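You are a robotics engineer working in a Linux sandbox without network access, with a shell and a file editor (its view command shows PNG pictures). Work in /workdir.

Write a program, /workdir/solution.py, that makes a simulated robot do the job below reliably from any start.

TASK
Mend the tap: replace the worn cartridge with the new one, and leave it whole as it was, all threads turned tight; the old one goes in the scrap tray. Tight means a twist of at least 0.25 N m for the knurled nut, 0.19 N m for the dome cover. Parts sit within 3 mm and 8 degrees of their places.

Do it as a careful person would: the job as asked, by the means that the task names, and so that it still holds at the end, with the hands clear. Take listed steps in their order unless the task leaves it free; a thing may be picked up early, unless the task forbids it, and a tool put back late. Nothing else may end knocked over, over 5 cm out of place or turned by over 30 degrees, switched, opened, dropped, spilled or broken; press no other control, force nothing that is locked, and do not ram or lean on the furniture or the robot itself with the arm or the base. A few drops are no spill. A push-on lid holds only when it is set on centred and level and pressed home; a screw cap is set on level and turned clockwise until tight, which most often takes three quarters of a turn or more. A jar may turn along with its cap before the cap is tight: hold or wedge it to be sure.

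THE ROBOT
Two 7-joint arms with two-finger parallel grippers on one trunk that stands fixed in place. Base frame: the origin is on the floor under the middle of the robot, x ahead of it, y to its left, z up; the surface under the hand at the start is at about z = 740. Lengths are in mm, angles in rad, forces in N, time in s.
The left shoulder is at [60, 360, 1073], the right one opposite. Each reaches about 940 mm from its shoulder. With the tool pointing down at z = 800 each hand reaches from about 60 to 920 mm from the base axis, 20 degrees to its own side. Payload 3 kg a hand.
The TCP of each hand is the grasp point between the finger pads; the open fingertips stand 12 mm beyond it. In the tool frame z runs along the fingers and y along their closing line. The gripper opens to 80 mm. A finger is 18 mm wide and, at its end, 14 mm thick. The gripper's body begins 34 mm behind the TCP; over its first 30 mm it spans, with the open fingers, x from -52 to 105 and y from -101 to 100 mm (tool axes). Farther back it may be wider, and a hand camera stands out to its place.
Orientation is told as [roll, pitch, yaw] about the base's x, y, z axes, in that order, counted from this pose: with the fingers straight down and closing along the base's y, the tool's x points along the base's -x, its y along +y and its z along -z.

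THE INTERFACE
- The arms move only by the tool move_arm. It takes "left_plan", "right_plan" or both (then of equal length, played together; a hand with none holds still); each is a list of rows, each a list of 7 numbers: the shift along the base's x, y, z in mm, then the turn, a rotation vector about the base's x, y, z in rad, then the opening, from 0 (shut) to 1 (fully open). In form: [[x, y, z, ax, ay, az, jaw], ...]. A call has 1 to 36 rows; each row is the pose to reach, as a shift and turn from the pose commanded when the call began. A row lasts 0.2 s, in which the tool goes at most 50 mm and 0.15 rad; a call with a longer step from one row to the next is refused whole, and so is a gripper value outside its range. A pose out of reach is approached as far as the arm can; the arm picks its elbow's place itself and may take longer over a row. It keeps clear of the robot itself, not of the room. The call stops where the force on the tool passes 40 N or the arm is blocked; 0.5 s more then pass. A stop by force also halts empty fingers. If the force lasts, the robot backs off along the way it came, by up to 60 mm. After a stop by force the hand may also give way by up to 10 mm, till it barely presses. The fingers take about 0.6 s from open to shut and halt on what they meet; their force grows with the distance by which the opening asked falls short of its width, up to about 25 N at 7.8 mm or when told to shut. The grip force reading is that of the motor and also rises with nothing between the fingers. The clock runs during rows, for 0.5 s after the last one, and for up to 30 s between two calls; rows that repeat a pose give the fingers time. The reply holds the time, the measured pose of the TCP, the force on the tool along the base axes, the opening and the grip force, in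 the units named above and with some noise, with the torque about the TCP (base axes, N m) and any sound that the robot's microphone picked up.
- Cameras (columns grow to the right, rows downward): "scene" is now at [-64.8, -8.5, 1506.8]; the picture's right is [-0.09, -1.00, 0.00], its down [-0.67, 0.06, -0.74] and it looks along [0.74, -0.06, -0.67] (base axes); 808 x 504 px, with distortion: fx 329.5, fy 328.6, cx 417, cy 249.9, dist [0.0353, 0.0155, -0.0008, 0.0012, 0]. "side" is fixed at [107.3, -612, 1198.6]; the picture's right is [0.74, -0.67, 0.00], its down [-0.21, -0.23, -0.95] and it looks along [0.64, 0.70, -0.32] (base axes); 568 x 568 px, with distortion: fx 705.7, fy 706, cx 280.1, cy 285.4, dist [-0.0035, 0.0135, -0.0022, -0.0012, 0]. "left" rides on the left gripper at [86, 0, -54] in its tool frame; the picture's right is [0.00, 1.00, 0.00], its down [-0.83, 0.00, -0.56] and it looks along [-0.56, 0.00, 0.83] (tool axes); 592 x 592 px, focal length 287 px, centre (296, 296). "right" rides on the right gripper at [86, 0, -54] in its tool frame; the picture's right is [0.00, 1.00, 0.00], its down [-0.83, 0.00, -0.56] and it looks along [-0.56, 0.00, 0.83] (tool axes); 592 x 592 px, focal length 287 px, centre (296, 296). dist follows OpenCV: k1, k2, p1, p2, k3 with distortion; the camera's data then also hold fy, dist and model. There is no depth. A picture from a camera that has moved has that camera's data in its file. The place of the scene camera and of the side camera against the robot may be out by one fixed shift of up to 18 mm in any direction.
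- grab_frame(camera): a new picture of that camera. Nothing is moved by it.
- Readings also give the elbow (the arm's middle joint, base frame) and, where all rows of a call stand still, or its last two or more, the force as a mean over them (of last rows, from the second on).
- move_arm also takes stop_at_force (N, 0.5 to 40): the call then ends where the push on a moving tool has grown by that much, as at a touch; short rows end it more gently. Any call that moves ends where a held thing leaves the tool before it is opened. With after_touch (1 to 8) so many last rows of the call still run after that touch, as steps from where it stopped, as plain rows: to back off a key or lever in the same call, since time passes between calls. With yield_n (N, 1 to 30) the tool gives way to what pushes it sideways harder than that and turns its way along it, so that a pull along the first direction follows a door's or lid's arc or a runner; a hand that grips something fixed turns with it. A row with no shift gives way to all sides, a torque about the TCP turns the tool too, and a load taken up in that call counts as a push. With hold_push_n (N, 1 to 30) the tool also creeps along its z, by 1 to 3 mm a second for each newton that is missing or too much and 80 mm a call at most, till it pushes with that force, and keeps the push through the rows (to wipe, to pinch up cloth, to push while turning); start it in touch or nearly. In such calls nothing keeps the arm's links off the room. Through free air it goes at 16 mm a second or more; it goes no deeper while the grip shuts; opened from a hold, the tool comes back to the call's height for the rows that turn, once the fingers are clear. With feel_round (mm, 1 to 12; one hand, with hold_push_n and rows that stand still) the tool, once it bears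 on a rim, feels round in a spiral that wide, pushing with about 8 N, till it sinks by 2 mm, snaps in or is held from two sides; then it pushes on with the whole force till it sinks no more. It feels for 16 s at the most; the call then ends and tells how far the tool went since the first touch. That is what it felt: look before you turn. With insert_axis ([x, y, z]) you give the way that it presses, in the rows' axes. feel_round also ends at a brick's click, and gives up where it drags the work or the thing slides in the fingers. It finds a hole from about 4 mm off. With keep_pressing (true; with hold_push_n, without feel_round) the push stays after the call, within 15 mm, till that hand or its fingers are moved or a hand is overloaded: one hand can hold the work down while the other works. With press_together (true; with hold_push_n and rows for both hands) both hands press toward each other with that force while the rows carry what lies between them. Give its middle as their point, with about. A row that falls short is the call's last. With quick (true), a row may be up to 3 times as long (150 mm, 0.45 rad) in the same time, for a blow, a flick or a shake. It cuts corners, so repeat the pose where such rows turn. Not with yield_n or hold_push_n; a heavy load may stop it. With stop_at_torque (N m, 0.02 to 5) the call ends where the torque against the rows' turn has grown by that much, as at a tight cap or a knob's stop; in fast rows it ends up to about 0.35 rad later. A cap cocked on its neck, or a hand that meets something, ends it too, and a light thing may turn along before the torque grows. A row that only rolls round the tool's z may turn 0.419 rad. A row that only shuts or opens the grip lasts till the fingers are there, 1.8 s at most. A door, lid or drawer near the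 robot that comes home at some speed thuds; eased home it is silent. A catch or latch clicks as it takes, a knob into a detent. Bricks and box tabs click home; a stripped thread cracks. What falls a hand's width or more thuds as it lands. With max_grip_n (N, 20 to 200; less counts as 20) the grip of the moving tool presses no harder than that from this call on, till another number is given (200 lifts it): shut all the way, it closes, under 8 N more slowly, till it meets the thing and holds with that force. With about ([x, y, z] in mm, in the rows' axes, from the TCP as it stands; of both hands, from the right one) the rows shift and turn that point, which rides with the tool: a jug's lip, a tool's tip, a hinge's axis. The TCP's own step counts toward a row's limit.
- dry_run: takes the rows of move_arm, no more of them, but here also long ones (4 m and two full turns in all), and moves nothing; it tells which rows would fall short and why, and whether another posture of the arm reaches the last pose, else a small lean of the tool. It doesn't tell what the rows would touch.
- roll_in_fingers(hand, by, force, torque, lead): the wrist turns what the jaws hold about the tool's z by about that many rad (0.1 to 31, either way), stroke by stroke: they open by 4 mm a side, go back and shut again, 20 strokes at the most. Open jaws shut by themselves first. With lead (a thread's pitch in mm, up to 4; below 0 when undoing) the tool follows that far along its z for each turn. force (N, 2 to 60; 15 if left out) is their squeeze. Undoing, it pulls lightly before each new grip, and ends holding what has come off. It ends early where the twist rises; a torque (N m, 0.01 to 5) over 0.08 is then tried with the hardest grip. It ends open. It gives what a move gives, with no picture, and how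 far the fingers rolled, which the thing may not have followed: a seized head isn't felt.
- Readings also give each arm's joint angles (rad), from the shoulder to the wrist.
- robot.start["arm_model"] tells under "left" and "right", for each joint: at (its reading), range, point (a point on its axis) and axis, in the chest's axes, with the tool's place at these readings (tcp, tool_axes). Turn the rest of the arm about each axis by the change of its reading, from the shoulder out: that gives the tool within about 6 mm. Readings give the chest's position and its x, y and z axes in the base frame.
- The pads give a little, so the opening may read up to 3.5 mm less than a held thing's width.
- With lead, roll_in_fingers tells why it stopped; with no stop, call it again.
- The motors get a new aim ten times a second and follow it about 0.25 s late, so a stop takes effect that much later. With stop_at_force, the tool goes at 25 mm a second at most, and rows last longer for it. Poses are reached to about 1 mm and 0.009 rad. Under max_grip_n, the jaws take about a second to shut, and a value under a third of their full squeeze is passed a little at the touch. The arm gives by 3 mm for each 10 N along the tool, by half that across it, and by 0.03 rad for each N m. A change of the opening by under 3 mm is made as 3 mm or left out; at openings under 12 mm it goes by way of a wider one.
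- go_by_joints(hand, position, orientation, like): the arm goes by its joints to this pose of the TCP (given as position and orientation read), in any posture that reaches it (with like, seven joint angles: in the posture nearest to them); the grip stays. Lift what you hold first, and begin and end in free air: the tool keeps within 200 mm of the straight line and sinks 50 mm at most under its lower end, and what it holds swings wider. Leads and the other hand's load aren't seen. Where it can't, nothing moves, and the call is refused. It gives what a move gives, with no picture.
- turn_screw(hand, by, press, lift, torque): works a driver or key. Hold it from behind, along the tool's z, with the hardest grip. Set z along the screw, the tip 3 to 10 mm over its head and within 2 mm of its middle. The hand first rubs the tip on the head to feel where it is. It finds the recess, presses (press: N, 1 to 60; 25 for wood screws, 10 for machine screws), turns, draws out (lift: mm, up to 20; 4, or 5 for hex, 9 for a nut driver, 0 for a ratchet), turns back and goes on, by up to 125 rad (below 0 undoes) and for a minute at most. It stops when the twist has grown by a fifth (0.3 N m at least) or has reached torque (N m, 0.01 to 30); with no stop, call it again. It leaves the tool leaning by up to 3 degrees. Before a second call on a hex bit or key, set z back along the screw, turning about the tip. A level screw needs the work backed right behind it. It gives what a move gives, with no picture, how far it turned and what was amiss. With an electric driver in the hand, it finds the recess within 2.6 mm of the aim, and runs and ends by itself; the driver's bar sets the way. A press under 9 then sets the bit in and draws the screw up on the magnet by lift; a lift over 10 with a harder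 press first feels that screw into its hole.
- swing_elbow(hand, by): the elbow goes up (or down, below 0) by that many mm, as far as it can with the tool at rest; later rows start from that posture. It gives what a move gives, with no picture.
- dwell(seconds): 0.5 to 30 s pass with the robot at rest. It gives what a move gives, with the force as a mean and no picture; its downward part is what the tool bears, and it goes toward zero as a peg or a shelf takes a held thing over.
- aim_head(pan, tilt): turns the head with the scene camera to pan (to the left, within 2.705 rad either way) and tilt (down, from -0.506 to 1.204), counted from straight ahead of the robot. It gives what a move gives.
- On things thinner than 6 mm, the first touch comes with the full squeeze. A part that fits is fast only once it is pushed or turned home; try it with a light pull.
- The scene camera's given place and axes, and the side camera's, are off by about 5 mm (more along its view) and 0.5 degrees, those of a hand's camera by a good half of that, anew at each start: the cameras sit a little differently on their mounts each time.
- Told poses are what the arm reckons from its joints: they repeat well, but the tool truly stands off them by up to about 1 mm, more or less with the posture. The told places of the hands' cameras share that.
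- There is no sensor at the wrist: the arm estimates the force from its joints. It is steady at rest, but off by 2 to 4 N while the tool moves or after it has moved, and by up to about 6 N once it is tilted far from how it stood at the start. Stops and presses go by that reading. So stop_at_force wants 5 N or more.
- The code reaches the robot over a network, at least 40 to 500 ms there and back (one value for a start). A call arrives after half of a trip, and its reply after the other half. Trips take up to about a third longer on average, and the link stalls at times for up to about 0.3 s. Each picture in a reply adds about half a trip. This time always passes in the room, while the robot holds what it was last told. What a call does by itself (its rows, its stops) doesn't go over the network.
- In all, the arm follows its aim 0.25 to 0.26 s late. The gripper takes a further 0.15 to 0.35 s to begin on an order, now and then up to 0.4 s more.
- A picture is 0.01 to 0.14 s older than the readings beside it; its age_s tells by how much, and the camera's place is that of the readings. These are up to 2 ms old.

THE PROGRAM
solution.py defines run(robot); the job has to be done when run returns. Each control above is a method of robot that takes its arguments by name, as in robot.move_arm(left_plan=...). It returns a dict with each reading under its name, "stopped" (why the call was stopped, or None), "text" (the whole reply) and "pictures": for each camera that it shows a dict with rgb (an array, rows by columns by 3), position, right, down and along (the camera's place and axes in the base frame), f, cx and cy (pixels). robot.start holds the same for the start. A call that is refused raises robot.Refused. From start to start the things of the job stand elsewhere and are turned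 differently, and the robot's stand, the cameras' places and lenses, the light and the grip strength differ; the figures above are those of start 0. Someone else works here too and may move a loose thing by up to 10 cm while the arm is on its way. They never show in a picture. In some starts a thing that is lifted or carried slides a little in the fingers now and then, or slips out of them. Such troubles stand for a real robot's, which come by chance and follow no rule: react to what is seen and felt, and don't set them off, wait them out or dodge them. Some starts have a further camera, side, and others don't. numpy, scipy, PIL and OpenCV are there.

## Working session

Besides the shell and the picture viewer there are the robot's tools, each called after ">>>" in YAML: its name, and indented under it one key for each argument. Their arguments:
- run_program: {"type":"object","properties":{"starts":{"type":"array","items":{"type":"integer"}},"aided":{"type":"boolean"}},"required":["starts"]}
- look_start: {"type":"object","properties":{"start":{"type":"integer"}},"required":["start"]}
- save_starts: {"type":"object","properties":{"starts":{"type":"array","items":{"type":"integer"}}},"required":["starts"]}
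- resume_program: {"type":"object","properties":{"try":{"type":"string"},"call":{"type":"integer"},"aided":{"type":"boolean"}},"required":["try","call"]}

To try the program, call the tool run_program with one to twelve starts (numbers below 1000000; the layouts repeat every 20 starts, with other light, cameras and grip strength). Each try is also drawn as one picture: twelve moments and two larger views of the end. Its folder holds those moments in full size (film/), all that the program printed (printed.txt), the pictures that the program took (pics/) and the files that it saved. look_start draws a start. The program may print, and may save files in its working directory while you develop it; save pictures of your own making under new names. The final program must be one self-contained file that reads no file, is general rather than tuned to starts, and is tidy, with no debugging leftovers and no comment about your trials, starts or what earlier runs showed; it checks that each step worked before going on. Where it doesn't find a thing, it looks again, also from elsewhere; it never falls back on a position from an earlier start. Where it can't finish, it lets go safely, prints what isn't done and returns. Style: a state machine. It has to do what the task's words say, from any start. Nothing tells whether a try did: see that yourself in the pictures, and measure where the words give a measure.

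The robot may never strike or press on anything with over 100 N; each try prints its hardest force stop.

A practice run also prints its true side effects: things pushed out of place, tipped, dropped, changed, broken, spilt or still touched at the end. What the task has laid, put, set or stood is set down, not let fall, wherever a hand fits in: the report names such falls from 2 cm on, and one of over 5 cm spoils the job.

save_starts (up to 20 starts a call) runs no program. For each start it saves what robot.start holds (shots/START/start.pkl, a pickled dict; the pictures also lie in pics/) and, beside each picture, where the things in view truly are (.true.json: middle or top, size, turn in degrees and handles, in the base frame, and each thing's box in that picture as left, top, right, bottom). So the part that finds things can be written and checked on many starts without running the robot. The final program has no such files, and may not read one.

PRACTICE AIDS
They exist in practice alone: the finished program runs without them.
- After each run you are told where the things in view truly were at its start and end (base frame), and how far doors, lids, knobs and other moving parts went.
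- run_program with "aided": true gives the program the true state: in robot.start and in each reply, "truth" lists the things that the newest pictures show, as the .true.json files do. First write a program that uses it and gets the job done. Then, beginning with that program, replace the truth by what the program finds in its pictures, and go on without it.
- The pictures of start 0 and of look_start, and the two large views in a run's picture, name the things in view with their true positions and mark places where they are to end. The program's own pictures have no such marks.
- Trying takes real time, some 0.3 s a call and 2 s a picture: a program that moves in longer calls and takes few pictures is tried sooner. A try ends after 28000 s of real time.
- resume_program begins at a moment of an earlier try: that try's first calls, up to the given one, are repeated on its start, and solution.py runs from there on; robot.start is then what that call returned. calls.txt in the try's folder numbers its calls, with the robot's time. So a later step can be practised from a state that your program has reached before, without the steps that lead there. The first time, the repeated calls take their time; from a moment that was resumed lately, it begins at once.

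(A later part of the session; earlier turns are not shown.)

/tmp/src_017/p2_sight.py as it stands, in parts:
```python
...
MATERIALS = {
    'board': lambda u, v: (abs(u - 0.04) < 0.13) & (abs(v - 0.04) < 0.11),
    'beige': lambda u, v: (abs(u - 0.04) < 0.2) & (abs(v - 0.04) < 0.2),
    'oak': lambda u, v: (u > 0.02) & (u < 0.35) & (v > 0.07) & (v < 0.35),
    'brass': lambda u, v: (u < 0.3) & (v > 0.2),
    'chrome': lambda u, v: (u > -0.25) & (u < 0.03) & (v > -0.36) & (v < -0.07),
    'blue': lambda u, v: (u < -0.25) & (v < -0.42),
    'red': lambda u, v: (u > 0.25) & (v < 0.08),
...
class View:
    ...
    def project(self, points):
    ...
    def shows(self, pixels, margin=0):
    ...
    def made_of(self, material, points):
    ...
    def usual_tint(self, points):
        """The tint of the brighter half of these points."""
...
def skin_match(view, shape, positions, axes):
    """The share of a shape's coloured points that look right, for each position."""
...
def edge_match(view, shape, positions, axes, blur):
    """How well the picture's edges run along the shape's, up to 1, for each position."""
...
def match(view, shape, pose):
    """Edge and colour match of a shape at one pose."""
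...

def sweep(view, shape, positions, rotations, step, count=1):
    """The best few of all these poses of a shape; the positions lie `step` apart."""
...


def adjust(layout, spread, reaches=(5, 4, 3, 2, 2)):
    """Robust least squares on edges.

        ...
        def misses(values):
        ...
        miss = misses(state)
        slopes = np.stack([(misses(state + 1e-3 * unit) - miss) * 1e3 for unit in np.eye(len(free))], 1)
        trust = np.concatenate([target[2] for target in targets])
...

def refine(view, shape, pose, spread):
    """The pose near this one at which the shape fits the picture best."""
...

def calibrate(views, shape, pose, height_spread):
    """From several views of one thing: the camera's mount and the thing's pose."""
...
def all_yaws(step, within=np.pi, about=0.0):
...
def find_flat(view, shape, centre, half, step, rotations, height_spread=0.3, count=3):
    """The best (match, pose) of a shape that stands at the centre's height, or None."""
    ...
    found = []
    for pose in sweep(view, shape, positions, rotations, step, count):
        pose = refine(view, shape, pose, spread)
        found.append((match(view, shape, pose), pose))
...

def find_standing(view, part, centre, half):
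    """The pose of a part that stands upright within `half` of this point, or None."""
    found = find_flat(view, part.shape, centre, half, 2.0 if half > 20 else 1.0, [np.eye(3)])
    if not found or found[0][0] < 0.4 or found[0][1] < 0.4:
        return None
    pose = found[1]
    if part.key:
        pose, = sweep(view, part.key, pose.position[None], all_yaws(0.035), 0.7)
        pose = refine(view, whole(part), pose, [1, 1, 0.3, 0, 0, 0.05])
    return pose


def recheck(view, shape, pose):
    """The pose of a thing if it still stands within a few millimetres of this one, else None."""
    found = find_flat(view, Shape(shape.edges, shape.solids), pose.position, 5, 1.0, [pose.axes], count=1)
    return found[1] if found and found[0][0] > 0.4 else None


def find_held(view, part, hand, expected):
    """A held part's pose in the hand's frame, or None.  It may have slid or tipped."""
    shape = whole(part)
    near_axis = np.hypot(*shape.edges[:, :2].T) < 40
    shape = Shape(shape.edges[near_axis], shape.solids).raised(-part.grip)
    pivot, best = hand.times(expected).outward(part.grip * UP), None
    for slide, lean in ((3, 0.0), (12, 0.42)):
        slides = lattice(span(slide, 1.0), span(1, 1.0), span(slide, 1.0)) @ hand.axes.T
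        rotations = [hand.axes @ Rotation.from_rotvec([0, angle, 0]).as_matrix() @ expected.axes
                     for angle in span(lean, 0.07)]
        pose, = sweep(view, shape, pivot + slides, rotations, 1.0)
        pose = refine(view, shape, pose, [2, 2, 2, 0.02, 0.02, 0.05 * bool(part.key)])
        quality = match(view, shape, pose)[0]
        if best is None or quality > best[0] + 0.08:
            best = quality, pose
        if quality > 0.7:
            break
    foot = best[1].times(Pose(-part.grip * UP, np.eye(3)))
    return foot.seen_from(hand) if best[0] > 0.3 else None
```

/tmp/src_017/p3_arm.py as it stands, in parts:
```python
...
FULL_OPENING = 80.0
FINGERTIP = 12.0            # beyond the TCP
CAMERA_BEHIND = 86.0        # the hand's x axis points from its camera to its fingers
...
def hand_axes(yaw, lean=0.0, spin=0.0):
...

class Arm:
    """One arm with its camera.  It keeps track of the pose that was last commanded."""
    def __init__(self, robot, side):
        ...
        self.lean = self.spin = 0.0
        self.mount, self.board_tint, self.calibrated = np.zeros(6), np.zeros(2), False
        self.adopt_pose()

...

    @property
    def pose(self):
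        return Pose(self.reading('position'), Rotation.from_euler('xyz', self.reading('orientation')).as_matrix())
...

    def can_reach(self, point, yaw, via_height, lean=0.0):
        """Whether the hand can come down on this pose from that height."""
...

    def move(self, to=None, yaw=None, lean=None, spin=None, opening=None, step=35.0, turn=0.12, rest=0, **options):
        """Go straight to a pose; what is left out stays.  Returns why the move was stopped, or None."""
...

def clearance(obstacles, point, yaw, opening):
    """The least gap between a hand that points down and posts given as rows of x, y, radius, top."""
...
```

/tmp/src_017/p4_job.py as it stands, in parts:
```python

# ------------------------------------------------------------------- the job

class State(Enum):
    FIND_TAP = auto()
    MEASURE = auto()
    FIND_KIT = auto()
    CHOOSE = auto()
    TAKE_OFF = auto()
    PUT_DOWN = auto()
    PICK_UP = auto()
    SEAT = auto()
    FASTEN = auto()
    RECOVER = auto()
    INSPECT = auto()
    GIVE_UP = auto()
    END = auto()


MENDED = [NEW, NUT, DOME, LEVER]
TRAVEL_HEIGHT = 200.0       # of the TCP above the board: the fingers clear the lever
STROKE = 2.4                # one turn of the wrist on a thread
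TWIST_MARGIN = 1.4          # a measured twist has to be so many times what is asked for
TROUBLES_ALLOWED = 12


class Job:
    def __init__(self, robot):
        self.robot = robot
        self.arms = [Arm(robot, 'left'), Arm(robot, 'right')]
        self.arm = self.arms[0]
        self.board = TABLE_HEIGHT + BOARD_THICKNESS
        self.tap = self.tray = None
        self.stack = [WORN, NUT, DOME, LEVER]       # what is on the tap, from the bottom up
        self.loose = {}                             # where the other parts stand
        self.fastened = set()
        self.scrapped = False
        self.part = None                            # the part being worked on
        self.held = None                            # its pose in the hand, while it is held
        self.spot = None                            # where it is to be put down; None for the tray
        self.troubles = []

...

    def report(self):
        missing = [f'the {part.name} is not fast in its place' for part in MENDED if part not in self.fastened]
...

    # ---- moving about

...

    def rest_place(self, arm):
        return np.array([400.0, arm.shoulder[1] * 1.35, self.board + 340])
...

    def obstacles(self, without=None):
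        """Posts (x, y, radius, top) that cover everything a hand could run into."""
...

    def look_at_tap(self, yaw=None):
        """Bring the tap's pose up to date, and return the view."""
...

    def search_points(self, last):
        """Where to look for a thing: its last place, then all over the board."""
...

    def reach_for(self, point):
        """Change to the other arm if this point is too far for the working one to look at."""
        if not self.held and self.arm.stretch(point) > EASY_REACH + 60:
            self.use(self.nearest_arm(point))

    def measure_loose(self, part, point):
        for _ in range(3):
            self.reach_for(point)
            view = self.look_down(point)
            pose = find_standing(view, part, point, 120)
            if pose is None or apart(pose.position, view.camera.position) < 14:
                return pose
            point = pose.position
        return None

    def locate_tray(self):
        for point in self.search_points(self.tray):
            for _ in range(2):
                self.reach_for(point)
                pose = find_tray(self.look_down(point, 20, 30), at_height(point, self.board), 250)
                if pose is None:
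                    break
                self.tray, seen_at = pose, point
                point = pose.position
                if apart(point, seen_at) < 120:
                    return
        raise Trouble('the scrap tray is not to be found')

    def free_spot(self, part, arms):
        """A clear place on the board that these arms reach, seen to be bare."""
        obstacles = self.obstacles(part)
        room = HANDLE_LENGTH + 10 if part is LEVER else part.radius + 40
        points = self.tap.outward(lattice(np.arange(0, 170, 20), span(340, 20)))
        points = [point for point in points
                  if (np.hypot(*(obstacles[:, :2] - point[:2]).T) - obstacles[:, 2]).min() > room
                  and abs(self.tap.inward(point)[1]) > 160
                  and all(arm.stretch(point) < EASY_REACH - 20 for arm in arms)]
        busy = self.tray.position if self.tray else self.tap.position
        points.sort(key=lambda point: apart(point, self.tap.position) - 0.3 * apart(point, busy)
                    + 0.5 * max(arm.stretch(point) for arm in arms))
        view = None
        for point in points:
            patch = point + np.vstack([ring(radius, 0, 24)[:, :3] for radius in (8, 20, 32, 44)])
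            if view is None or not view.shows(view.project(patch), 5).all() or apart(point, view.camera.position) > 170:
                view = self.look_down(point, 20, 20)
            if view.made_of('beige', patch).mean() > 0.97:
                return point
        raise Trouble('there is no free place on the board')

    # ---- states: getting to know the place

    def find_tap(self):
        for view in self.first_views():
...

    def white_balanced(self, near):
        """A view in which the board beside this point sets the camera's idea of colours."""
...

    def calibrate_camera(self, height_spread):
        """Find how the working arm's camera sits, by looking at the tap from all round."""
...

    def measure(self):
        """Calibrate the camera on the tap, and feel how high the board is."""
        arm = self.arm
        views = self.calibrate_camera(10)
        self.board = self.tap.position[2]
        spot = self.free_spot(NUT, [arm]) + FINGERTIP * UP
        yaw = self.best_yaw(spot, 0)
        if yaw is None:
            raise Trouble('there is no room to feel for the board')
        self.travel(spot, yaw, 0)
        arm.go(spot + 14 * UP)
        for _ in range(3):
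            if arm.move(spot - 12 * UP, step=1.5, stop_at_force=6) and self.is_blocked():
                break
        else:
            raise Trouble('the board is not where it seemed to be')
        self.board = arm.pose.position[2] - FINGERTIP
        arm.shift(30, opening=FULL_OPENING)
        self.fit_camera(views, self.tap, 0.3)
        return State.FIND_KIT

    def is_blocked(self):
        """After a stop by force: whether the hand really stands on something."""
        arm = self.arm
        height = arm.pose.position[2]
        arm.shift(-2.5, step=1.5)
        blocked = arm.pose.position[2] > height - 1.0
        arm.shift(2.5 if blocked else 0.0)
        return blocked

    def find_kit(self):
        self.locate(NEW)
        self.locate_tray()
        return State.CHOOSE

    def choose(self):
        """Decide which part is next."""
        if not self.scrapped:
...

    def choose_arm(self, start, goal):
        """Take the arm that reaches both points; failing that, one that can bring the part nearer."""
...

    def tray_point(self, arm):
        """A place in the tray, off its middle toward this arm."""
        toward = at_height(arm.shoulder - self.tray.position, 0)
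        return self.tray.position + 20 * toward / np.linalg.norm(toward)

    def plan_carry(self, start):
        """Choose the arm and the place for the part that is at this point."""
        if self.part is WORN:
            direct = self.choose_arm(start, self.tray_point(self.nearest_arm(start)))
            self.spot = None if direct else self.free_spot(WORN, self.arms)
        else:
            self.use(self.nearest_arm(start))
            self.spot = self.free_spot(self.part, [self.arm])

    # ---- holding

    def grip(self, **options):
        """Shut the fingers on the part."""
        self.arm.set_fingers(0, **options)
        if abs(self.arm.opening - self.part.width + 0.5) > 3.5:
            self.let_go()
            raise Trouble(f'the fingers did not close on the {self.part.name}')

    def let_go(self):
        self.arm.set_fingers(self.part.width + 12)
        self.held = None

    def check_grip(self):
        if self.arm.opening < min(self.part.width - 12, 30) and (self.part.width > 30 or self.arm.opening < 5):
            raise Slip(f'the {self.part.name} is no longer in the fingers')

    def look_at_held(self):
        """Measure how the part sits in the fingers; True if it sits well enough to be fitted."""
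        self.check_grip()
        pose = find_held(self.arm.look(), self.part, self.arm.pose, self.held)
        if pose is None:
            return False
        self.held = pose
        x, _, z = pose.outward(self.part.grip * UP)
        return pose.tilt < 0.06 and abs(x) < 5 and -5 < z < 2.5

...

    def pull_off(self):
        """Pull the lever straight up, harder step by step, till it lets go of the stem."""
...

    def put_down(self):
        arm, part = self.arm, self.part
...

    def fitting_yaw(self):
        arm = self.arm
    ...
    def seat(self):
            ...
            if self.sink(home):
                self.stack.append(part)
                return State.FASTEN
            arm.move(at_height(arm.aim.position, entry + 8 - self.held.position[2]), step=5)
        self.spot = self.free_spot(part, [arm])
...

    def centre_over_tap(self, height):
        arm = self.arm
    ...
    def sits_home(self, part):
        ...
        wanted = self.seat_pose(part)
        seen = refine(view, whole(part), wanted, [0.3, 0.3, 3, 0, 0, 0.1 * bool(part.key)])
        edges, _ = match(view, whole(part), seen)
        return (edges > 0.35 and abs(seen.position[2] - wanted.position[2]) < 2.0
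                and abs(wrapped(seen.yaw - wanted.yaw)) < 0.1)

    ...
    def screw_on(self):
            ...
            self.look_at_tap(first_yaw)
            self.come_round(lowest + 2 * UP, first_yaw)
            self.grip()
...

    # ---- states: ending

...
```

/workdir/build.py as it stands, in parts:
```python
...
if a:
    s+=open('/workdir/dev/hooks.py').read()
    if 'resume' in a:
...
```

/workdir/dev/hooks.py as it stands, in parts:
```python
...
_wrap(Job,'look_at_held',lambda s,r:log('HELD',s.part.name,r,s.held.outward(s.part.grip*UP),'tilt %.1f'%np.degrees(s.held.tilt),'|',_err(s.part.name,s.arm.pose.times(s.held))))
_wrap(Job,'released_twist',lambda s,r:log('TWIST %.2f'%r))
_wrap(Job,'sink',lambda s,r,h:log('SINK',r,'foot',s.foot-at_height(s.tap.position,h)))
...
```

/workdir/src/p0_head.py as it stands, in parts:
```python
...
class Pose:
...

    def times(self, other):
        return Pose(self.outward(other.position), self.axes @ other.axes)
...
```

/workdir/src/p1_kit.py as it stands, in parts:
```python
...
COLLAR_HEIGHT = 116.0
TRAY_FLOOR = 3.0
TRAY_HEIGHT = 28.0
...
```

```bash
cd /workdir && sed -i 's/^TRAY_FLOOR = 3.0/TRAY_FLOOR = 4.0/' src/p1_kit.py && python - <<'E'
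p='src/p2_sight.py'; s=open(p).read()
def rep(a,b,n=1):
    global s
    assert s.count(a)>=1,a
    s=s.replace(a,b)
rep("""    'board': lambda u, v: (abs(u - 0.04) < 0.13) & (abs(v - 0.04) < 0.11),
""","")
rep("""    'brass': lambda u, v: (u < 0.3) & (v > 0.2),
    'chrome': lambda u, v: (u > -0.25) & (u < 0.03) & (v > -0.36) & (v < -0.07),
""","")
a=s.index("def sweep("); b=s.index("def adjust(")
s=s[:a]+'''def sweep(views, shape, positions, rotations, step, count=1):
    """The best few of all these poses of a shape; the positions lie `step` apart."""
    middle, scored = positions.mean(0), []
    for axes in rotations:
        likely, score = positions, np.zeros(len(positions))
        for view in views:
            seen = shape.seen_from(Pose(middle, axes).inward(view.camera.position))
            blur = 0.4 * step * view.focal[0] / np.linalg.norm(middle - view.camera.position)
            skin = skin_match(view, seen, likely, axes)
            keep = skin >= 0.6 * skin.max()
            likely = likely[keep]
            score = score[keep] + edge_match(view, seen, likely, axes, blur) + 0.4 * skin[keep]
        scored += [(score[i], likely[i], axes) for i in np.argsort(-score)[:20 * count]]
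    best = []
    for _, position, axes in sorted(scored, key=lambda entry: -entry[0]):
        if all(np.linalg.norm(position - pose.position) > 4 * step for pose in best):
            best.append(Pose(position, axes))
            if len(best) == count:
                break
    return best


'''+s[b:]
rep('''(misses(state + 1e-3 * unit) - miss) * 1e3 for unit in np.eye(len(free))], 1)''','''(misses(state + nudge) - miss) * 1e3 for nudge in 1e-3 * np.eye(len(free))], 1)''')
a=s.index("def refine("); b=s.index("def calibrate(")
s=s[:a]+'''def refine(views, shape, pose, spread):
    """The pose near this one at which the shape fits the pictures best."""
    seen = [(view, shape.seen_from(pose.inward(view.camera.position)).edges) for view in views]
    return pose.nudged(adjust(lambda change: [(*pair, pose.nudged(change)) for pair in seen], spread))


'''+s[b:]
rep('''    for pose in sweep(view, shape, positions, rotations, step, count):
        pose = refine(view, shape, pose, spread)''','''    for pose in sweep([view], shape, positions, rotations, step, count):
        pose = refine([view], shape, pose, spread)''')
a=s.index("def find_standing(")
s=s[:a]+'''def find_standing(view, part, centre, half):
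    """The pose of a part that stands upright within `half` of this point, or None."""
    found = find_flat(view, part.shape, centre, half, 2.0, [np.eye(3)])
    if not found or found[0][0] < 0.5 or found[0][1] < 0.4:
        return None
    if not part.key:
        return found[1]
    return refine([view], part.whole, keyed([view], part, found[1]), [1, 1, 0.3, 0, 0, 0.05])


def keyed(views, part, pose):
    """A part's pose, turned about its own axis to where its handle or lug is seen."""
    return sweep(views, part.key, pose.position[None], [pose.axes @ turn for turn in all_yaws(0.035)], 0.7)[0]


def find_resting(view, part, ground):
    """Guesses, the best first, of a part that stands, lies or is upside down on one of these points."""
    shape, guesses = part.all_round.raised(-part.waist), []
    ground = ground[view.shows(view.project(ground), 10)]
    for tilt, yaws in ((0.0, [0.0]), (np.pi, [0.0]), (np.pi / 2, span(np.pi, 0.2))):
        lift = -(shape.cloud @ pitched(tilt).T)[:, 2].min()
        rotations = [turned(yaw) @ pitched(tilt) for yaw in yaws]
        for pose in sweep([view], shape, ground + lift * UP, rotations, 3.0, 2) if len(ground) else ():
            pose = refine([view], shape, pose, [4, 4, 2, 0.1, 0.1, 0.1])
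            guesses.append((match(view, shape, pose), pose.along(-part.waist)))
    return [pose for (edges, colour), pose in sorted(guesses, key=lambda entry: -entry[0][0])
            if edges > 0.35 and colour > 0.3]


def find_askew(views, part, guess, aside, heights):
    """The (edge match, pose) of a part that may be tilted and shifted from a guess."""
    shape = part.all_round.raised(-part.waist)
    positions = guess.along(part.waist).position + lattice(span(aside, 2.5), span(aside, 2.5), heights)
    rotations = [guess.axes @ Rotation.from_rotvec(tilt).as_matrix()
                 for tilt in lattice(span(0.7, 0.14), span(0.7, 0.14)) if np.linalg.norm(tilt) < 0.72]
    found = []
    for pose in sweep(views, shape, positions, rotations, 2.5, 2):
        pose = refine(views, shape, pose, [3, 3, 3, 0.1, 0.1, 0.1])
        found.append((np.mean([match(view, shape, pose)[0] for view in views]), pose.along(-part.waist)))
    quality, pose = max(found, key=lambda entry: entry[0])
    return quality, keyed(views, part, pose) if part.key else pose


def recheck(view, shape, pose):
    """The pose of a thing if it is still within a few millimetres of this one, else None."""
    found = find_flat(view, Shape(shape.edges, shape.solids), pose.position, 5, 1.0, [pose.axes], count=1)
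    return found[1] if found and found[0][0] > 0.35 else None


def find_held(view, part, hand, expected):
    """A held part's pose in the hand's frame, or None.  It may have slid or tipped."""
    near_axis = np.hypot(*part.whole.edges[:, :2].T) < 40
    shape = Shape(part.whole.edges[near_axis], part.whole.solids).raised(-part.grip)
    pivot, best = hand.times(expected).along(part.grip).position, None
    for aside, down, lean in ((3, 3, 0.0), (12, 12 + part.height - part.grip, 0.42)):
        slides = lattice(span(aside, 1.0), span(1, 1.0), np.arange(-down, aside + 1)) @ hand.axes.T
        rotations = [hand.axes @ pitched(angle) @ expected.axes for angle in span(lean, 0.07)]
        pose, = sweep([view], shape, pivot + slides, rotations, 1.0)
        pose = refine([view], shape, pose, [2, 2, 2, 0.02, 0.02, 0.05 * bool(part.key)])
        quality = match(view, shape, pose)[0]
        if best is None or quality > best[0] + 0.08:
            best = quality, pose
        if quality > 0.7:
            break
    return best[1].along(-part.grip).seen_from(hand) if best[0] > 0.3 else None
'''
open(p,'w').write(s)
p='src/p0_head.py'; s=open(p).read()
rep('''    def times(self, other):''','''    def along(self, distance):
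        """Shifted along its own z."""
        return Pose(self.outward(distance * UP), self.axes)

    def times(self, other):''')
open(p,'w').write(s)

p='src/p3_arm.py'; s=open(p).read()
a=s.index("def clearance(")
s=s[:a].rstrip('\n')+'\n'
rep('''class Arm:''','''def hand_boxes(opening):
    """The left half of a hand as boxes, each by two corners: body, camera, finger and fingertip."""
    inside = opening / 2
    return np.array([[(-60, 0, 34), (52, 101, 260)], [(-100, 0, 46), (-60, 50, 130)],
                     [(-10, inside, 8), (10, inside + 24, 34)],
                     [(-9, inside, -FINGERTIP), (9, inside + 15, 8)]])


def hand_depth(lean):
    """How far the lowest point of a leaning hand lies under its TCP."""
    boxes = hand_boxes(0)
    return float((boxes[:, :, 0] * np.sin(lean) - boxes[:, :1, 2] * np.cos(lean)).max())


def clearance(obstacles, hand, opening):
    """The least gap between a hand at this pose and a cloud of points."""
    local = hand.inward(obstacles)
    local[:, 1] = abs(local[:, 1])
    return float(min(np.linalg.norm(local - np.clip(local, low, high), axis=1).min(initial=100)
                     for low, high in hand_boxes(opening)))


@dataclass(eq=False)
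class Stance:
    """A pose of the hand, by its TCP and its angles."""
    point: np.ndarray
    yaw: float
    lean: float = 0.0


class Arm:''')
rep('''        self.mount, self.board_tint, self.calibrated = np.zeros(6), np.zeros(2), False''',
'''        self.mount, self.board_tint, self.calibrated = np.zeros(6), np.zeros(2), False
        self.outer_side = np.sign(self.shoulder[1])''')
open(p,'w').write(s)
E
cat > /tmp/t.py <<'E'
exec(open('/workdir/dev/lib.py').read())
import collections
res=collections.defaultdict(list)
for r in sorted(glob.glob('/workdir/runs/017_*')):
    r=os.path.basename(r)
    if r=='017_start10': continue
    for c in calls_of(r):
        v=shot(r,c)
        if not v.truth or v.hand is None or v.held is not None or v.hand.position[2]<940: continue
        for k,part in PARTS.items():
            try: t=tpose(v.truth,k)
            except KeyError: continue
            if t.position[2]>757 or apart(t.position,v.camera.position)>25: continue
            f=find_flat(v,part.shape,at_height(t.position+[20,-30,0],t.position[2]),120,2.0,[np.eye(3)])
            res[k].append((round(f[0][0],2),round(f[0][1],2),round(apart(f[1].position,t.position),1)))
for k in res:
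    a=np.array(res[k]); print(k,len(a),'edge',np.sort(a[:,0])[:6],'col',np.sort(a[:,1])[:4],'err',np.sort(a[:,2])[-4:])
E
time python /tmp/t.py
```

```text
new 31 edge [0.83 0.84 0.84 0.85 0.85 0.85] col [0.67 0.78 0.89 0.94] err [1.7 1.9 2.  2.3]
nut 217 edge [0.96 0.97 0.97 0.98 0.98 0.98] col [1. 1. 1. 1.] err [1.7 1.7 1.8 1.9]
dome 4 edge [0.93 0.94 0.95 0.96] col [1. 1. 1. 1.] err [0.5 1.2 1.4 1.5]
lever 4 edge [0.82 0.83 0.84 0.91] col [1. 1. 1. 1.] err [0.3 0.8 1.  1.1]
worn 1 edge [0.53] col [1.] err [1.1]
real	1m38.756s
user	1m32.811s
sys	0m7.112s
```

```bash
cd /workdir && python - <<'E'
p='src/p2_sight.py'; s=open(p).read()
s=s.replace("if not found or found[0][0] < 0.5 or found[0][1] < 0.4:","if not found or found[0][0] < (0.4 if part.shape.skins else 0.55) or found[0][1] < 0.4:")
open(p,'w').write(s)
old=open('src/p4_job.py').read()
def part(a,b): return old[old.index(a):old.index(b)]
new='''
# ------------------------------------------------------------------- the job

class State(Enum):
    FIND_TAP = auto()
    MEASURE = auto()
    FIND_KIT = auto()
    CHOOSE = auto()
    TAKE_OFF = auto()
    PUT_DOWN = auto()
    CHECK_PLACE = auto()
    PICK_UP = auto()
    SEAT = auto()
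    FASTEN = auto()
    RECOVER = auto()
    GIVE_UP = auto()
    WITHDRAW = auto()
    END = auto()


MENDED = [NEW, NUT, DOME, LEVER]
TRAVEL_HEIGHT = 200.0       # of the TCP above the board: the fingers clear the lever
MOST_LEAN = 0.85            # of a hand that works on the board
STROKE = 2.4                # one turn of the wrist on a thread
TWIST_MARGIN = 1.4          # a measured twist has to be so many times what is asked for
FAILURES_ALLOWED = 4        # of one step with one part
STEPS_ALLOWED = 150


class Job:
    def __init__(self, robot):
        self.robot = robot
        self.arms = [Arm(robot, 'left'), Arm(robot, 'right')]
        self.arm = self.arms[0]
        self.board = TABLE_HEIGHT + BOARD_THICKNESS
        self.tap = self.tray = None
        self.stack = [WORN, NUT, DOME, LEVER]       # what is on the tap, from the bottom up
        self.loose = {}                             # where the other parts were last known to be
        self.fastened = set()
        self.scrapped = False
        self.part = None                            # the part being worked on
        self.held = None                            # its pose in the hand, while it is held
        self.spot = None                            # where it is to be put down; None for the tray
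        self.astray = False                         # it has not yet been seen in a proper place
        self.slipped = False

    def run(self, state=State.FIND_TAP):
        failures, steps = Counter(), 0
        while state is not State.END:
            steps += 1
            try:
                state = getattr(self, state.name.lower())()
            except (Trouble, self.robot.Refused) as trouble:
                print(f'{state.name}: {trouble}')
                self.slipped |= isinstance(trouble, Slip)
                failures[state, self.part] += 1
                if state in (State.GIVE_UP, State.WITHDRAW):
                    state = State.END
                else:
                    state = State.RECOVER if failures[state, self.part] <= FAILURES_ALLOWED else State.GIVE_UP
            if state is State.CHOOSE and steps > STEPS_ALLOWED:
                state = State.GIVE_UP
        self.report()

'''+part("    def report(self):","    # ---- moving about")+'''    # ---- the lie of the land

    def in_tray(self, points):
        return (abs(self.tray.inward(points)[..., :2]) < TRAY.edges[:, :2].max(0)).all(-1)

    def ground(self, points):
        """These points, set on what lies under them: block, tray, board or table."""
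        x, y, _ = self.tap.inward(points).T
        height = np.select([(abs(x - 15) < 70) & (abs(y) < 100),
                            self.in_tray(points) if self.tray else False,
                            (abs(x - 70) < 160) & (abs(y) < 440)],
                           [BLOCK_HEIGHT, TRAY_FLOOR, 0.0], -BOARD_THICKNESS)
        return points * [1, 1, 0] + np.multiply.outer(self.board + height, UP)

    def obstacles(self, without=None):
        """Points all over what a hand could run into."""
        clouds = [self.tap.outward(np.vstack([tap_shape(self.stack).cloud, SURROUNDINGS]))]
        if self.tray:
            clouds.append(self.tray.outward(TRAY.cloud))
        clouds += [pose.outward(part.whole.cloud) for part, pose in self.loose.items() if part is not without]
        return np.vstack(clouds)

    def seat_pose(self, part):
        return self.tap.along(part.seat)

    def stands_on_board(self, pose):
        return pose.tilt < 0.01 and abs(pose.position[2] - self.board) < 2

    # ---- moving about

    @property
    def travel_height(self):
        hanging = -self.held.outward(self.part.whole.cloud)[:, 2].min() if self.held else 0.0
        return self.board + max(TRAVEL_HEIGHT, hanging + 165)

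    def rise(self):
        arm = self.arm
        if arm.aim.position[2] < self.travel_height:
            arm.go(at_height(arm.aim.position, self.travel_height), step=25)

    def travel(self, point, yaw, opening=None):
        """Up, across and down to an upright pose at or above the travel height."""
        self.rise()
        self.arm.go(at_height(point, max(point[2], self.travel_height)), yaw, lean=0.0, opening=opening)
        if self.held:
            self.check_grip()

    def hover(self, stance, above, opening=None):
        """Bring the hand over a stance, leaning as it will there."""
        self.travel(stance.point, stance.yaw, opening)
        if abs(stance.lean) > 0.2:
            self.arm.go(lean=stance.lean)
        self.arm.go(stance.point + above * UP, lean=stance.lean, step=25)

    def feel_down(self, point, step, force):
        """Lower the TCP toward a point; True if the hand comes to stand on something first."""
        for _ in range(4):
            if not self.arm.move(point, step=step, stop_at_force=force):
                return False
            if self.is_blocked():
                break
        return True

    def is_blocked(self):
        """After a stop by force: whether the hand really stands on something."""
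        arm = self.arm
        height = arm.pose.position[2]
        arm.shift(-2.5, step=1.5)
        blocked = arm.pose.position[2] > height - 1.0
        arm.shift(2.5 if blocked else 0.0)
        return blocked

'''+part("    def rest_place(self, arm):","    def obstacles(self")+'''    def best_stance(self, options, opening, floor):
        """Of these pairs of a cost and a stance over a floor, the best that has room and is in reach."""
        arm, ranked = self.arm, []
        obstacles = self.obstacles(self.part)
        obstacles = obstacles[obstacles[:, 2] > floor + 2]
        for cost, stance in options:
            stance.yaw = arm.wrist_yaw(stance.yaw, stance.point)
            axes = hand_axes(stance.yaw, stance.lean)
            room = min(clearance(obstacles, Pose(stance.point + above * UP, axes), opening)
                       for above in (0, 30, 60, 100, 150))
            if room > 3:
                ranked.append((cost + 4 * abs(stance.yaw - 0.5 * arm.easy_yaw(stance.point)) - min(room, 25),
                               stance))
        ranked.sort(key=lambda entry: entry[0])
        return next((stance for _, stance in ranked[:80] if arm.can_reach(stance, self.travel_height)), None)

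    # ---- looking

    def look_down(self, point, ahead=CAMERA_BEHIND, higher=0.0, yaw=None):
        """A view of a point from above, with the TCP `ahead` of it (86 puts the camera right over it)."""
        arm, obstacles = self.arm, self.obstacles()
        height = self.travel_height + higher
        wanted = arm.yaw if yaw is None else yaw
        options = []
        for turn in span(np.pi, 0.3):
            option = arm.wrist_yaw(wanted + turn, point)
            place = at_height(point, height) + ahead * heading(option)
            beyond = max(0.0, arm.stretch(place) - EASY_REACH + 10)
            place = place + beyond * at_height(arm.shoulder - place, 0) / arm.stretch(place)
            if clearance(obstacles, Pose(place, hand_axes(option)), FULL_OPENING) > 8:
                options.append((abs(option - wanted) + beyond / 10, Stance(place, option)))
        for _, stance in sorted(options, key=lambda entry: entry[0]):
            if arm.can_reach(stance, height):
                self.travel(stance.point, stance.yaw)
                return arm.look() if arm.board_tint.any() else self.white_balanced(self.tap.position)
        raise Trouble('no place to look from is in reach')

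    def white_balanced(self, near):
        """A view in which the board beside this point sets the camera's idea of colours."""
        view = self.arm.look()
        tint = view.usual_tint(near + lattice(np.arange(-200, 60, 10), span(420, 10)))
        self.arm.board_tint = self.arm.board_tint + tint
        view.tint -= tint
        return view

'''+part("    def look_at_tap(self","    def search_points(")+'''    def reach_for(self, point):
        """Change to the other arm if this point is too far for the working one to look at."""
        if not self.held and self.arm.stretch(point) > EASY_REACH + 60:
            self.use(self.nearest_arm(point))

    def search_points(self, last):
        """Where to look for a thing: its last place, then all over the board."""
        points = self.tap.outward(np.vstack([lattice((70,), (-110, 110, -330, 330)),
                                             lattice((-20, 190), (-150, 150))]))
        if last is None:
            return list(points)
        return [last.position] + sorted(points, key=lambda point: apart(point, last.position))

    def behind_tap(self, view, points):
        """Whether the camera's lines of sight to these points pass through the tap."""
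        shares = np.linspace(0, 1, 40)[:, None, None]
        probes = self.tap.inward(points + shares * (view.camera.position - points))
        return ((np.hypot(probes[..., 0], probes[..., 1]) < 28) & (probes[..., 2] < 150)).any(0)

    def locate(self, part):
        """Find a loose part, and measure its pose."""
        pose = next(filter(None, self.sightings(part, self.loose.get(part))), None)
        if pose is None:
            raise Trouble(f'the {part.name} is not to be found')
        self.loose[part] = pose
        return pose

    def sightings(self, part, last):
        """Tries at finding a loose part, the likeliest first; each gives its pose or None."""
        if last and apart(last.position, self.tap.position) < 90:
            self.look_at_tap()
            yield self.measure_askew(part, self.seat_pose(part), 12.5, np.arange(0, 54, 3))
        if last:
            yield self.measure_near(part, last)
        for point in self.search_points(last):
            self.reach_for(point)
            view = self.look_down(point, 0, 40)
            ground = self.ground(point + lattice(span(190, 3), span(190, 3)))
            for guess in find_resting(view, part, ground[~self.behind_tap(view, ground)])[:2]:
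                yield self.measure_near(part, guess)

    def measure_near(self, part, guess):
        standing = guess.tilt < 0.3 and self.measure_standing(part, guess.position)
        return standing or self.measure_askew(part, guess, 7.5, span(9, 3))

    def measure_standing(self, part, point):
        """The pose of a part that stands upright near this point, measured from straight above; or None."""
        for _ in range(3):
            self.reach_for(point)
            view = self.look_down(point)
            pose = find_standing(view, part, self.ground(point), 120)
            if pose is None or self.behind_tap(view, pose.position[None])[0]:
                break
            point = pose.position
            if apart(point, view.camera.position) < 14 and abs(self.ground(point) - point)[2] < 2:
                return pose
        return None

    def measure_askew(self, part, guess, aside, heights):
        """The pose of a part in any attitude near this one, measured from two sides; or None."""
        middle = guess.along(part.waist).position
        self.reach_for(middle)
        toward_tap = np.arctan2(*(self.tap.position - middle)[1::-1])
        yaw = toward_tap if 20 < apart(middle, self.tap.position) < 200 else self.arm.easy_yaw(middle)
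        views = [self.look_down(middle, 20, yaw=yaw + turn) for turn in (-1.1, 1.1)]
        quality, pose = find_askew(views, part, guess, aside, heights)
        return pose if quality > 0.5 else None

'''+part("    def locate_tray(self):","    def free_spot(")+'''    def free_spot(self, part, arms):
        """A clear place on the board that these arms reach, seen to be bare."""
        obstacles = self.obstacles(part)
        room = HANDLE_LENGTH + 10 if part is LEVER else part.radius + 40
        points = self.tap.outward(lattice(np.arange(0, 170, 20), span(340, 20)))
        points = [point for point in points
                  if np.hypot(*(obstacles - point)[:, :2].T).min() > room
                  and abs(self.tap.inward(point)[1]) > 160
                  and not (self.tray and self.in_tray(point))
                  and all(arm.stretch(point) < EASY_REACH - 20 for arm in arms)]
        busy = self.tray.position if self.tray else self.tap.position
        points.sort(key=lambda point: apart(point, self.tap.position) - 0.3 * apart(point, busy)
                    + 0.5 * max(arm.stretch(point) for arm in arms))
        view = None
        for point in points:
            patch = point + np.vstack([ring(radius, 0, 24)[:, :3] for radius in (8, 20, 32, 44)])
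            if not (view and apart(point, view.camera.position) < 170
                    and view.shows(view.project(patch), 5).all()):
                view = self.look_down(point, 20, 20)
            if view.made_of('beige', patch).mean() > 0.97:
                return point
        raise Trouble('there is no free place on the board')

'''+part("    # ---- states: getting to know the place","    def white_balanced(")+part("    def calibrate_camera(","    def measure(self):")+'''    def measure(self):
        """Calibrate the camera on the tap, and feel how high the board is."""
        views = self.calibrate_camera(10)
        self.board = self.tap.position[2]
        spot = self.free_spot(NUT, [self.arm]) + FINGERTIP * UP
        stance = self.best_stance([(0, Stance(spot, yaw)) for yaw in span(np.pi, 0.2)], 0, self.board)
        if stance is None:
            raise Trouble('there is no room to feel for the board')
        self.hover(stance, 14, opening=0)
        if not self.feel_down(spot - 12 * UP, 1.0, 6):
            raise Trouble('the board is not where it seemed to be')
        self.board = self.arm.pose.position[2] - FINGERTIP
        self.arm.shift(30, opening=FULL_OPENING)
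        self.fit_camera(views, self.tap, 0.3)
        return State.FIND_KIT

    def find_kit(self):
        self.locate(NEW)
        self.locate_tray()
        return State.CHOOSE

    def choose(self):
        """Decide which part is next."""
        if self.astray:
            return State.CHECK_PLACE
        if WORN in self.stack:
            self.part = self.stack[-1]
            return State.TAKE_OFF
        if self.stack and self.stack[-1] not in self.fastened:
            self.part = self.stack[-1]
            return State.FASTEN
        if not self.scrapped or len(self.stack) < len(MENDED):
            self.part = MENDED[len(self.stack)] if self.scrapped else WORN
            return State.PICK_UP
        return State.WITHDRAW

'''+part("    def choose_arm(self","    def tray_point(")+'''    def tray_point(self, arm):
        """A place on the tray's floor: its middle, or a little nearer where that is far from this arm."""
        middle = self.tray.position
        nearer = np.clip(arm.stretch(middle) - EASY_REACH + 30, 0, 20)
        return self.ground(middle + nearer * unit(at_height(arm.shoulder - middle, 0)))

    def plan_carry(self, start):
        """Choose the arm and the place for the part that is at this point."""
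        goal = self.tray_point(self.nearest_arm(start)) if self.part is WORN else self.tap.position
        one_arm = self.choose_arm(start, goal)
        if one_arm and self.part is WORN:
            self.spot = None
        else:
            self.spot = self.free_spot(self.part, [self.arm] if one_arm else self.arms)

    # ---- holding

    @property
    def foot(self):
        """The middle of the held part's foot."""
        return self.arm.pose.outward(self.held.position)

    def grip(self, **options):
        """Shut the fingers on the part."""
        self.arm.set_fingers(0, **options)
        if abs(self.arm.opening - self.part.width + 0.5) > 3.5:
            self.let_go()
            raise Trouble(f'the fingers did not close on the {self.part.name}')

    def let_go(self):
        self.arm.set_fingers(max(self.part.width, self.arm.opening) + 12)
        self.held = None

    def check_grip(self):
        thinnest = 2 * min(outer for _, outer, _, _ in self.part.shape.solids)
        if self.arm.opening < thinnest - 5:
            raise Slip(f'the {self.part.name} is no longer in the fingers')

    def look_at_held(self):
        """Measure how the part sits in the fingers; True if it sits well enough to be fitted."""
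        self.check_grip()
        pose = find_held(self.arm.look(), self.part, self.arm.pose, self.held)
        if pose is None:
            return False
        self.held = pose
        x, _, z = pose.along(self.part.grip).position
        return pose.tilt < 0.06 and abs(x) < 5 and -5 < z < 2.5

    def lower_round(self, point):
        """Bring the open fingers down round the part, with the TCP to this point."""
        if self.feel_down(point, 4, 10):
            raise Trouble(f'something is in the way of the fingers at the {self.part.name}')

    def lower_round_seated(self, yaw, higher=0.0):
        """Bring the open fingers down round the part on the tap."""
        part = self.part
        point = self.seat_pose(part).along(part.grip + higher).position
        top = self.board + max(seated.seat + seated.height for seated in self.stack)
        self.hover(Stance(point, yaw), top + FINGERTIP + 6 - point[2], part.width + 16)
        self.lower_round(point)

    def lift(self, pose):
        """Lift the gripped part from this pose till it is clear.  If it sticks, it is left there."""
        arm, part, start = self.arm, self.part, self.arm.aim.position
        self.held, self.astray = pose.seen_from(arm.pose), True
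        rise = 12.0
        if apart(pose.position, self.tap.position) < 45:
            top = self.board + max([COLLAR_HEIGHT] + [below.seat + below.height for below in self.stack])
            rise = max(rise, top + 6 - pose.outward(part.shape.cloud)[:, 2].min())
        if all(arm.move(start + rise * UP, step=5, stop_at_force=11) for _ in range(3)):
            self.feel_down(start, 2, 8)
            self.let_go()
            self.loose[part] = pose
            raise Trouble(f'the {part.name} sticks')
        self.loose.pop(part, None)

    # ---- states: taking the tap apart

    def take_off(self):
        part = self.part
        self.plan_carry(self.tap.position)
        arm = self.arm
        if part is LEVER:
            yaw = arm.wrist_yaw(self.tap.yaw + 0.7 * arm.outer_side, self.tap.position)
        else:
            yaw = arm.easy_yaw(self.tap.position) - (STROKE / 2 if part.turns else arm.wrist_middle)
        self.look_at_tap(yaw)
        self.lower_round_seated(yaw)
        self.fastened.discard(part)
        if part is LEVER:
            arm.go(lean=-0.35)
            with self.block_held_down():
                self.pull_off()
        elif part.turns:
            self.unscrew()
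        else:
            self.grip(max_grip_n=200)
        self.stack.pop()
        self.lift(Pose(arm.pose.position - part.grip * UP, self.tap.axes))
        self.look_at_held()
        return State.PUT_DOWN

    @contextmanager
    def block_held_down(self):
        """Meanwhile the other hand presses on a corner of the block, if it reaches there."""
        helper, = (arm for arm in self.arms if arm is not self.arm)
        side = -helper.outer_side
        corner = self.tap.outward([70, 85 * side, BLOCK_HEIGHT + FINGERTIP])
        outward = 150 * side * self.tap.axes[:, 1]
        yaw = helper.wrist_yaw(self.tap.yaw - side * np.pi / 2, corner)
        way = [corner + outward + 130 * UP, corner + outward + 45 * UP, corner + 45 * UP, corner + 4 * UP]
        if not helper.can_reach(Stance(corner, yaw), way[2][2]):
            yield
            return
        come = []
        try:
            for point in way:
                come.append(point)
                helper.go(point, yaw, opening=0)
            helper.move(corner - 8 * UP, step=1.2)
            yield
        finally:
            for point in come[-2::-1] + [self.rest_place(helper)]:
                helper.move(point)

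'''+part("    def pull_off(self):","    def put_down(self):")+'''    # ---- states: moving loose parts

    def touch_point(self, ground, axes):
        """Where the TCP is when a hand with these axes has the held part standing on this point."""
        part = Pose(np.zeros(3), axes).times(self.held)
        lowest = part.outward(self.part.whole.cloud)[:, 2].min()
        return ground - at_height(part.along(self.part.waist).position, lowest)

    def landings(self, ground):
        """(cost, stance) of the ways to set the held part down here: the more upright, the better."""
        pitch = np.arctan2(self.held.axes[0, 2], self.held.axes[2, 2])
        most = np.clip(-pitch, -MOST_LEAN, MOST_LEAN)
        for lean in np.linspace(0, most, 1 + round(abs(most) / 0.05)):
            for yaw in span(np.pi, 0.2):
                point = self.touch_point(ground, hand_axes(yaw, lean))
                if lean == 0 or point[2] - ground[2] > hand_depth(lean) + 0.5:
                    yield 300 * abs(lean + pitch), Stance(point, yaw, lean)

    def put_down(self):
        arm, part = self.arm, self.part
        if self.spot is None:
            self.locate_tray()
        ground = self.tray_point(arm) if self.spot is None else self.spot
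        stance = self.best_stance(self.landings(ground), part.width + 12, ground[2])
        if stance is None:
            raise Trouble(f'there is no room to put the {part.name} down')
        self.hover(stance, 45)
        self.look_at_held()
        touch = self.touch_point(ground, arm.aim.axes)
        arm.go(at_height(touch, arm.aim.position[2]))
        if not self.feel_down(touch + 6 * UP, 3, 8):
            self.feel_down(touch - 8 * UP, 1.2, 6)
        self.check_grip()
        if arm.pose.position[2] > touch[2] + 8:
            raise Trouble(f'something is in the way under the {part.name}')
        self.loose[part] = arm.pose.times(self.held)
        self.let_go()
        self.rise()
        return State.CHECK_PLACE

    def check_place(self):
        """See where a part has come to rest that was put down or has slipped."""
        part = self.part
        if part is WORN:
            self.locate_tray()
        pose = self.locate(part)
        middle = pose.along(part.waist).position
        above_seat = pose.position[2] - self.seat_pose(part).position[2]
        if part.turns and apart(middle, self.tap.position) < 4 and pose.tilt < 0.2 and above_seat < 9:
            del self.loose[part]
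            self.stack.append(part)
            self.astray = False
            return State.TAKE_OFF
        if part is WORN and self.in_tray(middle) and middle[2] < self.board + 55:
            self.scrapped = True
        elif not self.stands_on_board(pose):
            return State.PICK_UP
        self.astray = False
        return State.CHOOSE

    def grips(self, pose):
        """(cost, stance) of the ways to take a part across its waist: the more from behind, the better."""
        part, axis = self.part, pose.axes[:, 2]
        floor = pose.outward(part.whole.cloud)[:, 2].min()
        for yaw in np.arctan2(axis[1], axis[0]) + span(np.pi, np.pi / 16)[1:]:
            across = heading(yaw + np.pi / 2)
            if abs(across @ axis) > 0.15 or (part is LEVER and abs(across @ pose.axes[:, 0]) > 0.66):
                continue
            for lean in span(MOST_LEAN, MOST_LEAN / 6):
                back = hand_axes(yaw, lean)[:, 2]
                angle = np.arccos(np.clip(back @ axis, -1, 1))
                point = pose.along(part.grip).position + 3 * np.sin(angle) * back
                point[2] = max(point[2], floor + hand_depth(lean) + 1.4)
                if np.linalg.norm(point - pose.along(part.waist).position) < 12.5:
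                    yield 100 * angle, Stance(point, yaw, lean)

    def fitting_grips(self, pose):
        """The upright grips on a standing part from which the wrist can turn it the right way for the tap."""
        yaws = pose.yaw + (span(0.6, 0.3) if self.part is LEVER else span(np.pi, 0.2))
        easy = self.arm.easy_yaw(self.tap.position)
        return [(0, Stance(pose.along(self.part.grip).position, yaw)) for yaw in yaws
                if not self.part.key
                or abs(wrapped(yaw + self.tap.yaw - pose.yaw - easy)) < self.arm.wrist_play - 0.1]

    def pick_up(self):
        """Take a loose part: to fit it if it can go straight to the tap, else to put it somewhere better."""
        part = self.part
        pose = self.loose[part] if self.astray else self.locate(part)
        finder, opening, stance = self.arm, part.width + 20, None
        if not self.astray and part is not WORN and self.stands_on_board(pose):
            self.spot = pose.position
            if self.choose_arm(pose.position, self.tap.position):
                stance = self.best_stance(self.fitting_grips(pose), opening, self.board)
        to_fit = stance is not None
        if not to_fit:
            self.plan_carry(pose.position)
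        if self.arm is not finder:
            return State.CHOOSE
        heights = pose.outward(part.whole.cloud)[:, 2]
        stance = stance or self.best_stance(self.grips(pose), opening, heights.min())
        if stance is None:
            raise Trouble(f'there is no room for the hand at the {part.name}')
        self.hover(stance, heights.max() + FINGERTIP + 9 - stance.point[2], opening)
        seen = recheck(self.arm.look(), part.whole, pose)
        if seen is None:
            raise Trouble(f'the {part.name} is no longer where it was')
        point = stance.point + at_height(seen.position - pose.position, 0)
        self.arm.go(at_height(point, self.arm.aim.position[2]))
        self.lower_round(point)
        self.grip(max_grip_n=200)
        self.lift(seen)
        return State.SEAT if self.look_at_held() and to_fit else State.PUT_DOWN

    # ---- states: putting the tap together

'''+part("    def fitting_yaw(self):","    @property\n    def foot(self):")+part("    def centre_over_tap(","    # ---- states: ending")+'''    # ---- states: mishaps and ending

    def free_hand(self):
        """Open the fingers unless they carry a part, and rise."""
        arm = self.arm
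        arm.adopt_pose()
        if self.held and self.slipped and self.part not in self.stack:
            self.loose[self.part] = Pose(self.ground(self.foot), np.eye(3))
        if self.slipped or self.part in self.stack:
            self.held = None
        self.slipped = False
        if not self.held and arm.opening_asked == 0:
            arm.set_fingers(arm.opening + 14)
        self.rise()

    def recover(self):
        self.free_hand()
        if not any(arm.calibrated for arm in self.arms):
            return State.FIND_TAP
        if self.held:
            self.spot = self.free_spot(self.part, [self.arm])
            return State.PUT_DOWN
        return State.CHOOSE if self.tray else State.FIND_KIT

    def give_up(self):
        """Set down what the hand still carries."""
        self.free_hand()
        if self.held:
            ground = self.tray_point(self.arm) if self.spot is None else self.spot
            self.travel(ground, self.arm.wrist_yaw(self.arm.yaw, ground))
            self.feel_down(self.touch_point(ground, self.arm.aim.axes) - 8 * UP, 2, 8)
            self.let_go()
        return State.WITHDRAW

    def withdraw(self):
        self.use(self.arm)
        self.travel(self.rest_place(self.arm), 0.0, FULL_OPENING)
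        return State.END


def run(robot):
    Job(robot).run()
'''
def rep(a,b):
    global new
    assert a in new,a
    new=new.replace(a,b)
rep("""                self.stack.append(part)
                return State.FASTEN""","""                self.stack.append(part)
                self.astray = False
                return State.FASTEN""")
rep("refine(view, whole(part), wanted,","refine([view], part.whole, wanted,")
rep("match(view, whole(part), seen)","match(view, part.whole, seen)")
rep("""        return (edges > 0.35 and abs(seen.position[2] - wanted.position[2]) < 2.0
""","""        return (edges > 0.35 and abs(seen.position[2] - wanted.position[2]) < (5.5 if part is NEW else 2.0)
""")
rep("self.come_round(lowest + 2 * UP, first_yaw)","self.lower_round_seated(first_yaw, 2.0)")
open('src/p4_job.py','w').write(new)
p='src/p3_arm.py'; s=open(p).read()
a=s.index("    def can_reach("); b=s.index("    def move(self")
s=s[:a]+'''    def can_reach(self, stance, via_height):
        """Whether the hand can come down on a stance from that height."""
        point, yaw, lean = stance.point, stance.yaw, stance.lean
        if abs(yaw - self.easy_yaw(point)) > self.wrist_play or self.stretch(point) > EASY_REACH + 20:
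            return False
        poses = self.way(at_height(point, via_height), np.array([yaw, 0.0, 0.0]), 400, 1.0)[0]
        poses += [Pose(poses[-1].position, hand_axes(yaw, lean)), Pose(point, hand_axes(yaw, lean))]
        return 'every row is in reach' in self.robot.dry_run(**{f'{self.side}_plan': self.rows(poses)})['text']

'''+s[b:]
open(p,'w').write(s)
p='dev/hooks.py'; s=open(p).read()
s=s.replace("_wrap(Job,'released_twist'","""_wrap(Job,'best_stance',lambda s,r,*a:log('STANCE',r and (r.point,round(r.yaw,2),round(r.lean,2))))
_fa=find_askew
def find_askew(views,part,*a):
    q,p=_fa(views,part,*a); log('ASKEW %.2f'%q,part.name,p.position,'axis',np.round(p.axes[:,2],2).tolist(),'tilt %.0f'%np.degrees(p.tilt),'mid',p.along(part.height/2).position,'| truth',{k:v for k,v in _T.get(_TN.get(part.name,part.name),{}).items() if k in('centre','tilt','foot_top_z')}); return q,p
_wrap(Job,'released_twist'""")
open(p,'w').write(s)
E
grep -n "whole(" src/*.py dev/hooks.py; python build.py dev && python -m pyflakes solution.py 2>&1 | head; grep -h "stop_at_force': 12" runs/017*/log.txt | grep -c "stopped in"; grep -h "stop_at_force': 18" runs/017*/log.txt | cut -c1-220 | head
```

```text
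src/p1_kit.py:94:    def whole(self):
1765 lines
python3.13: No module named pyflakes
3
```

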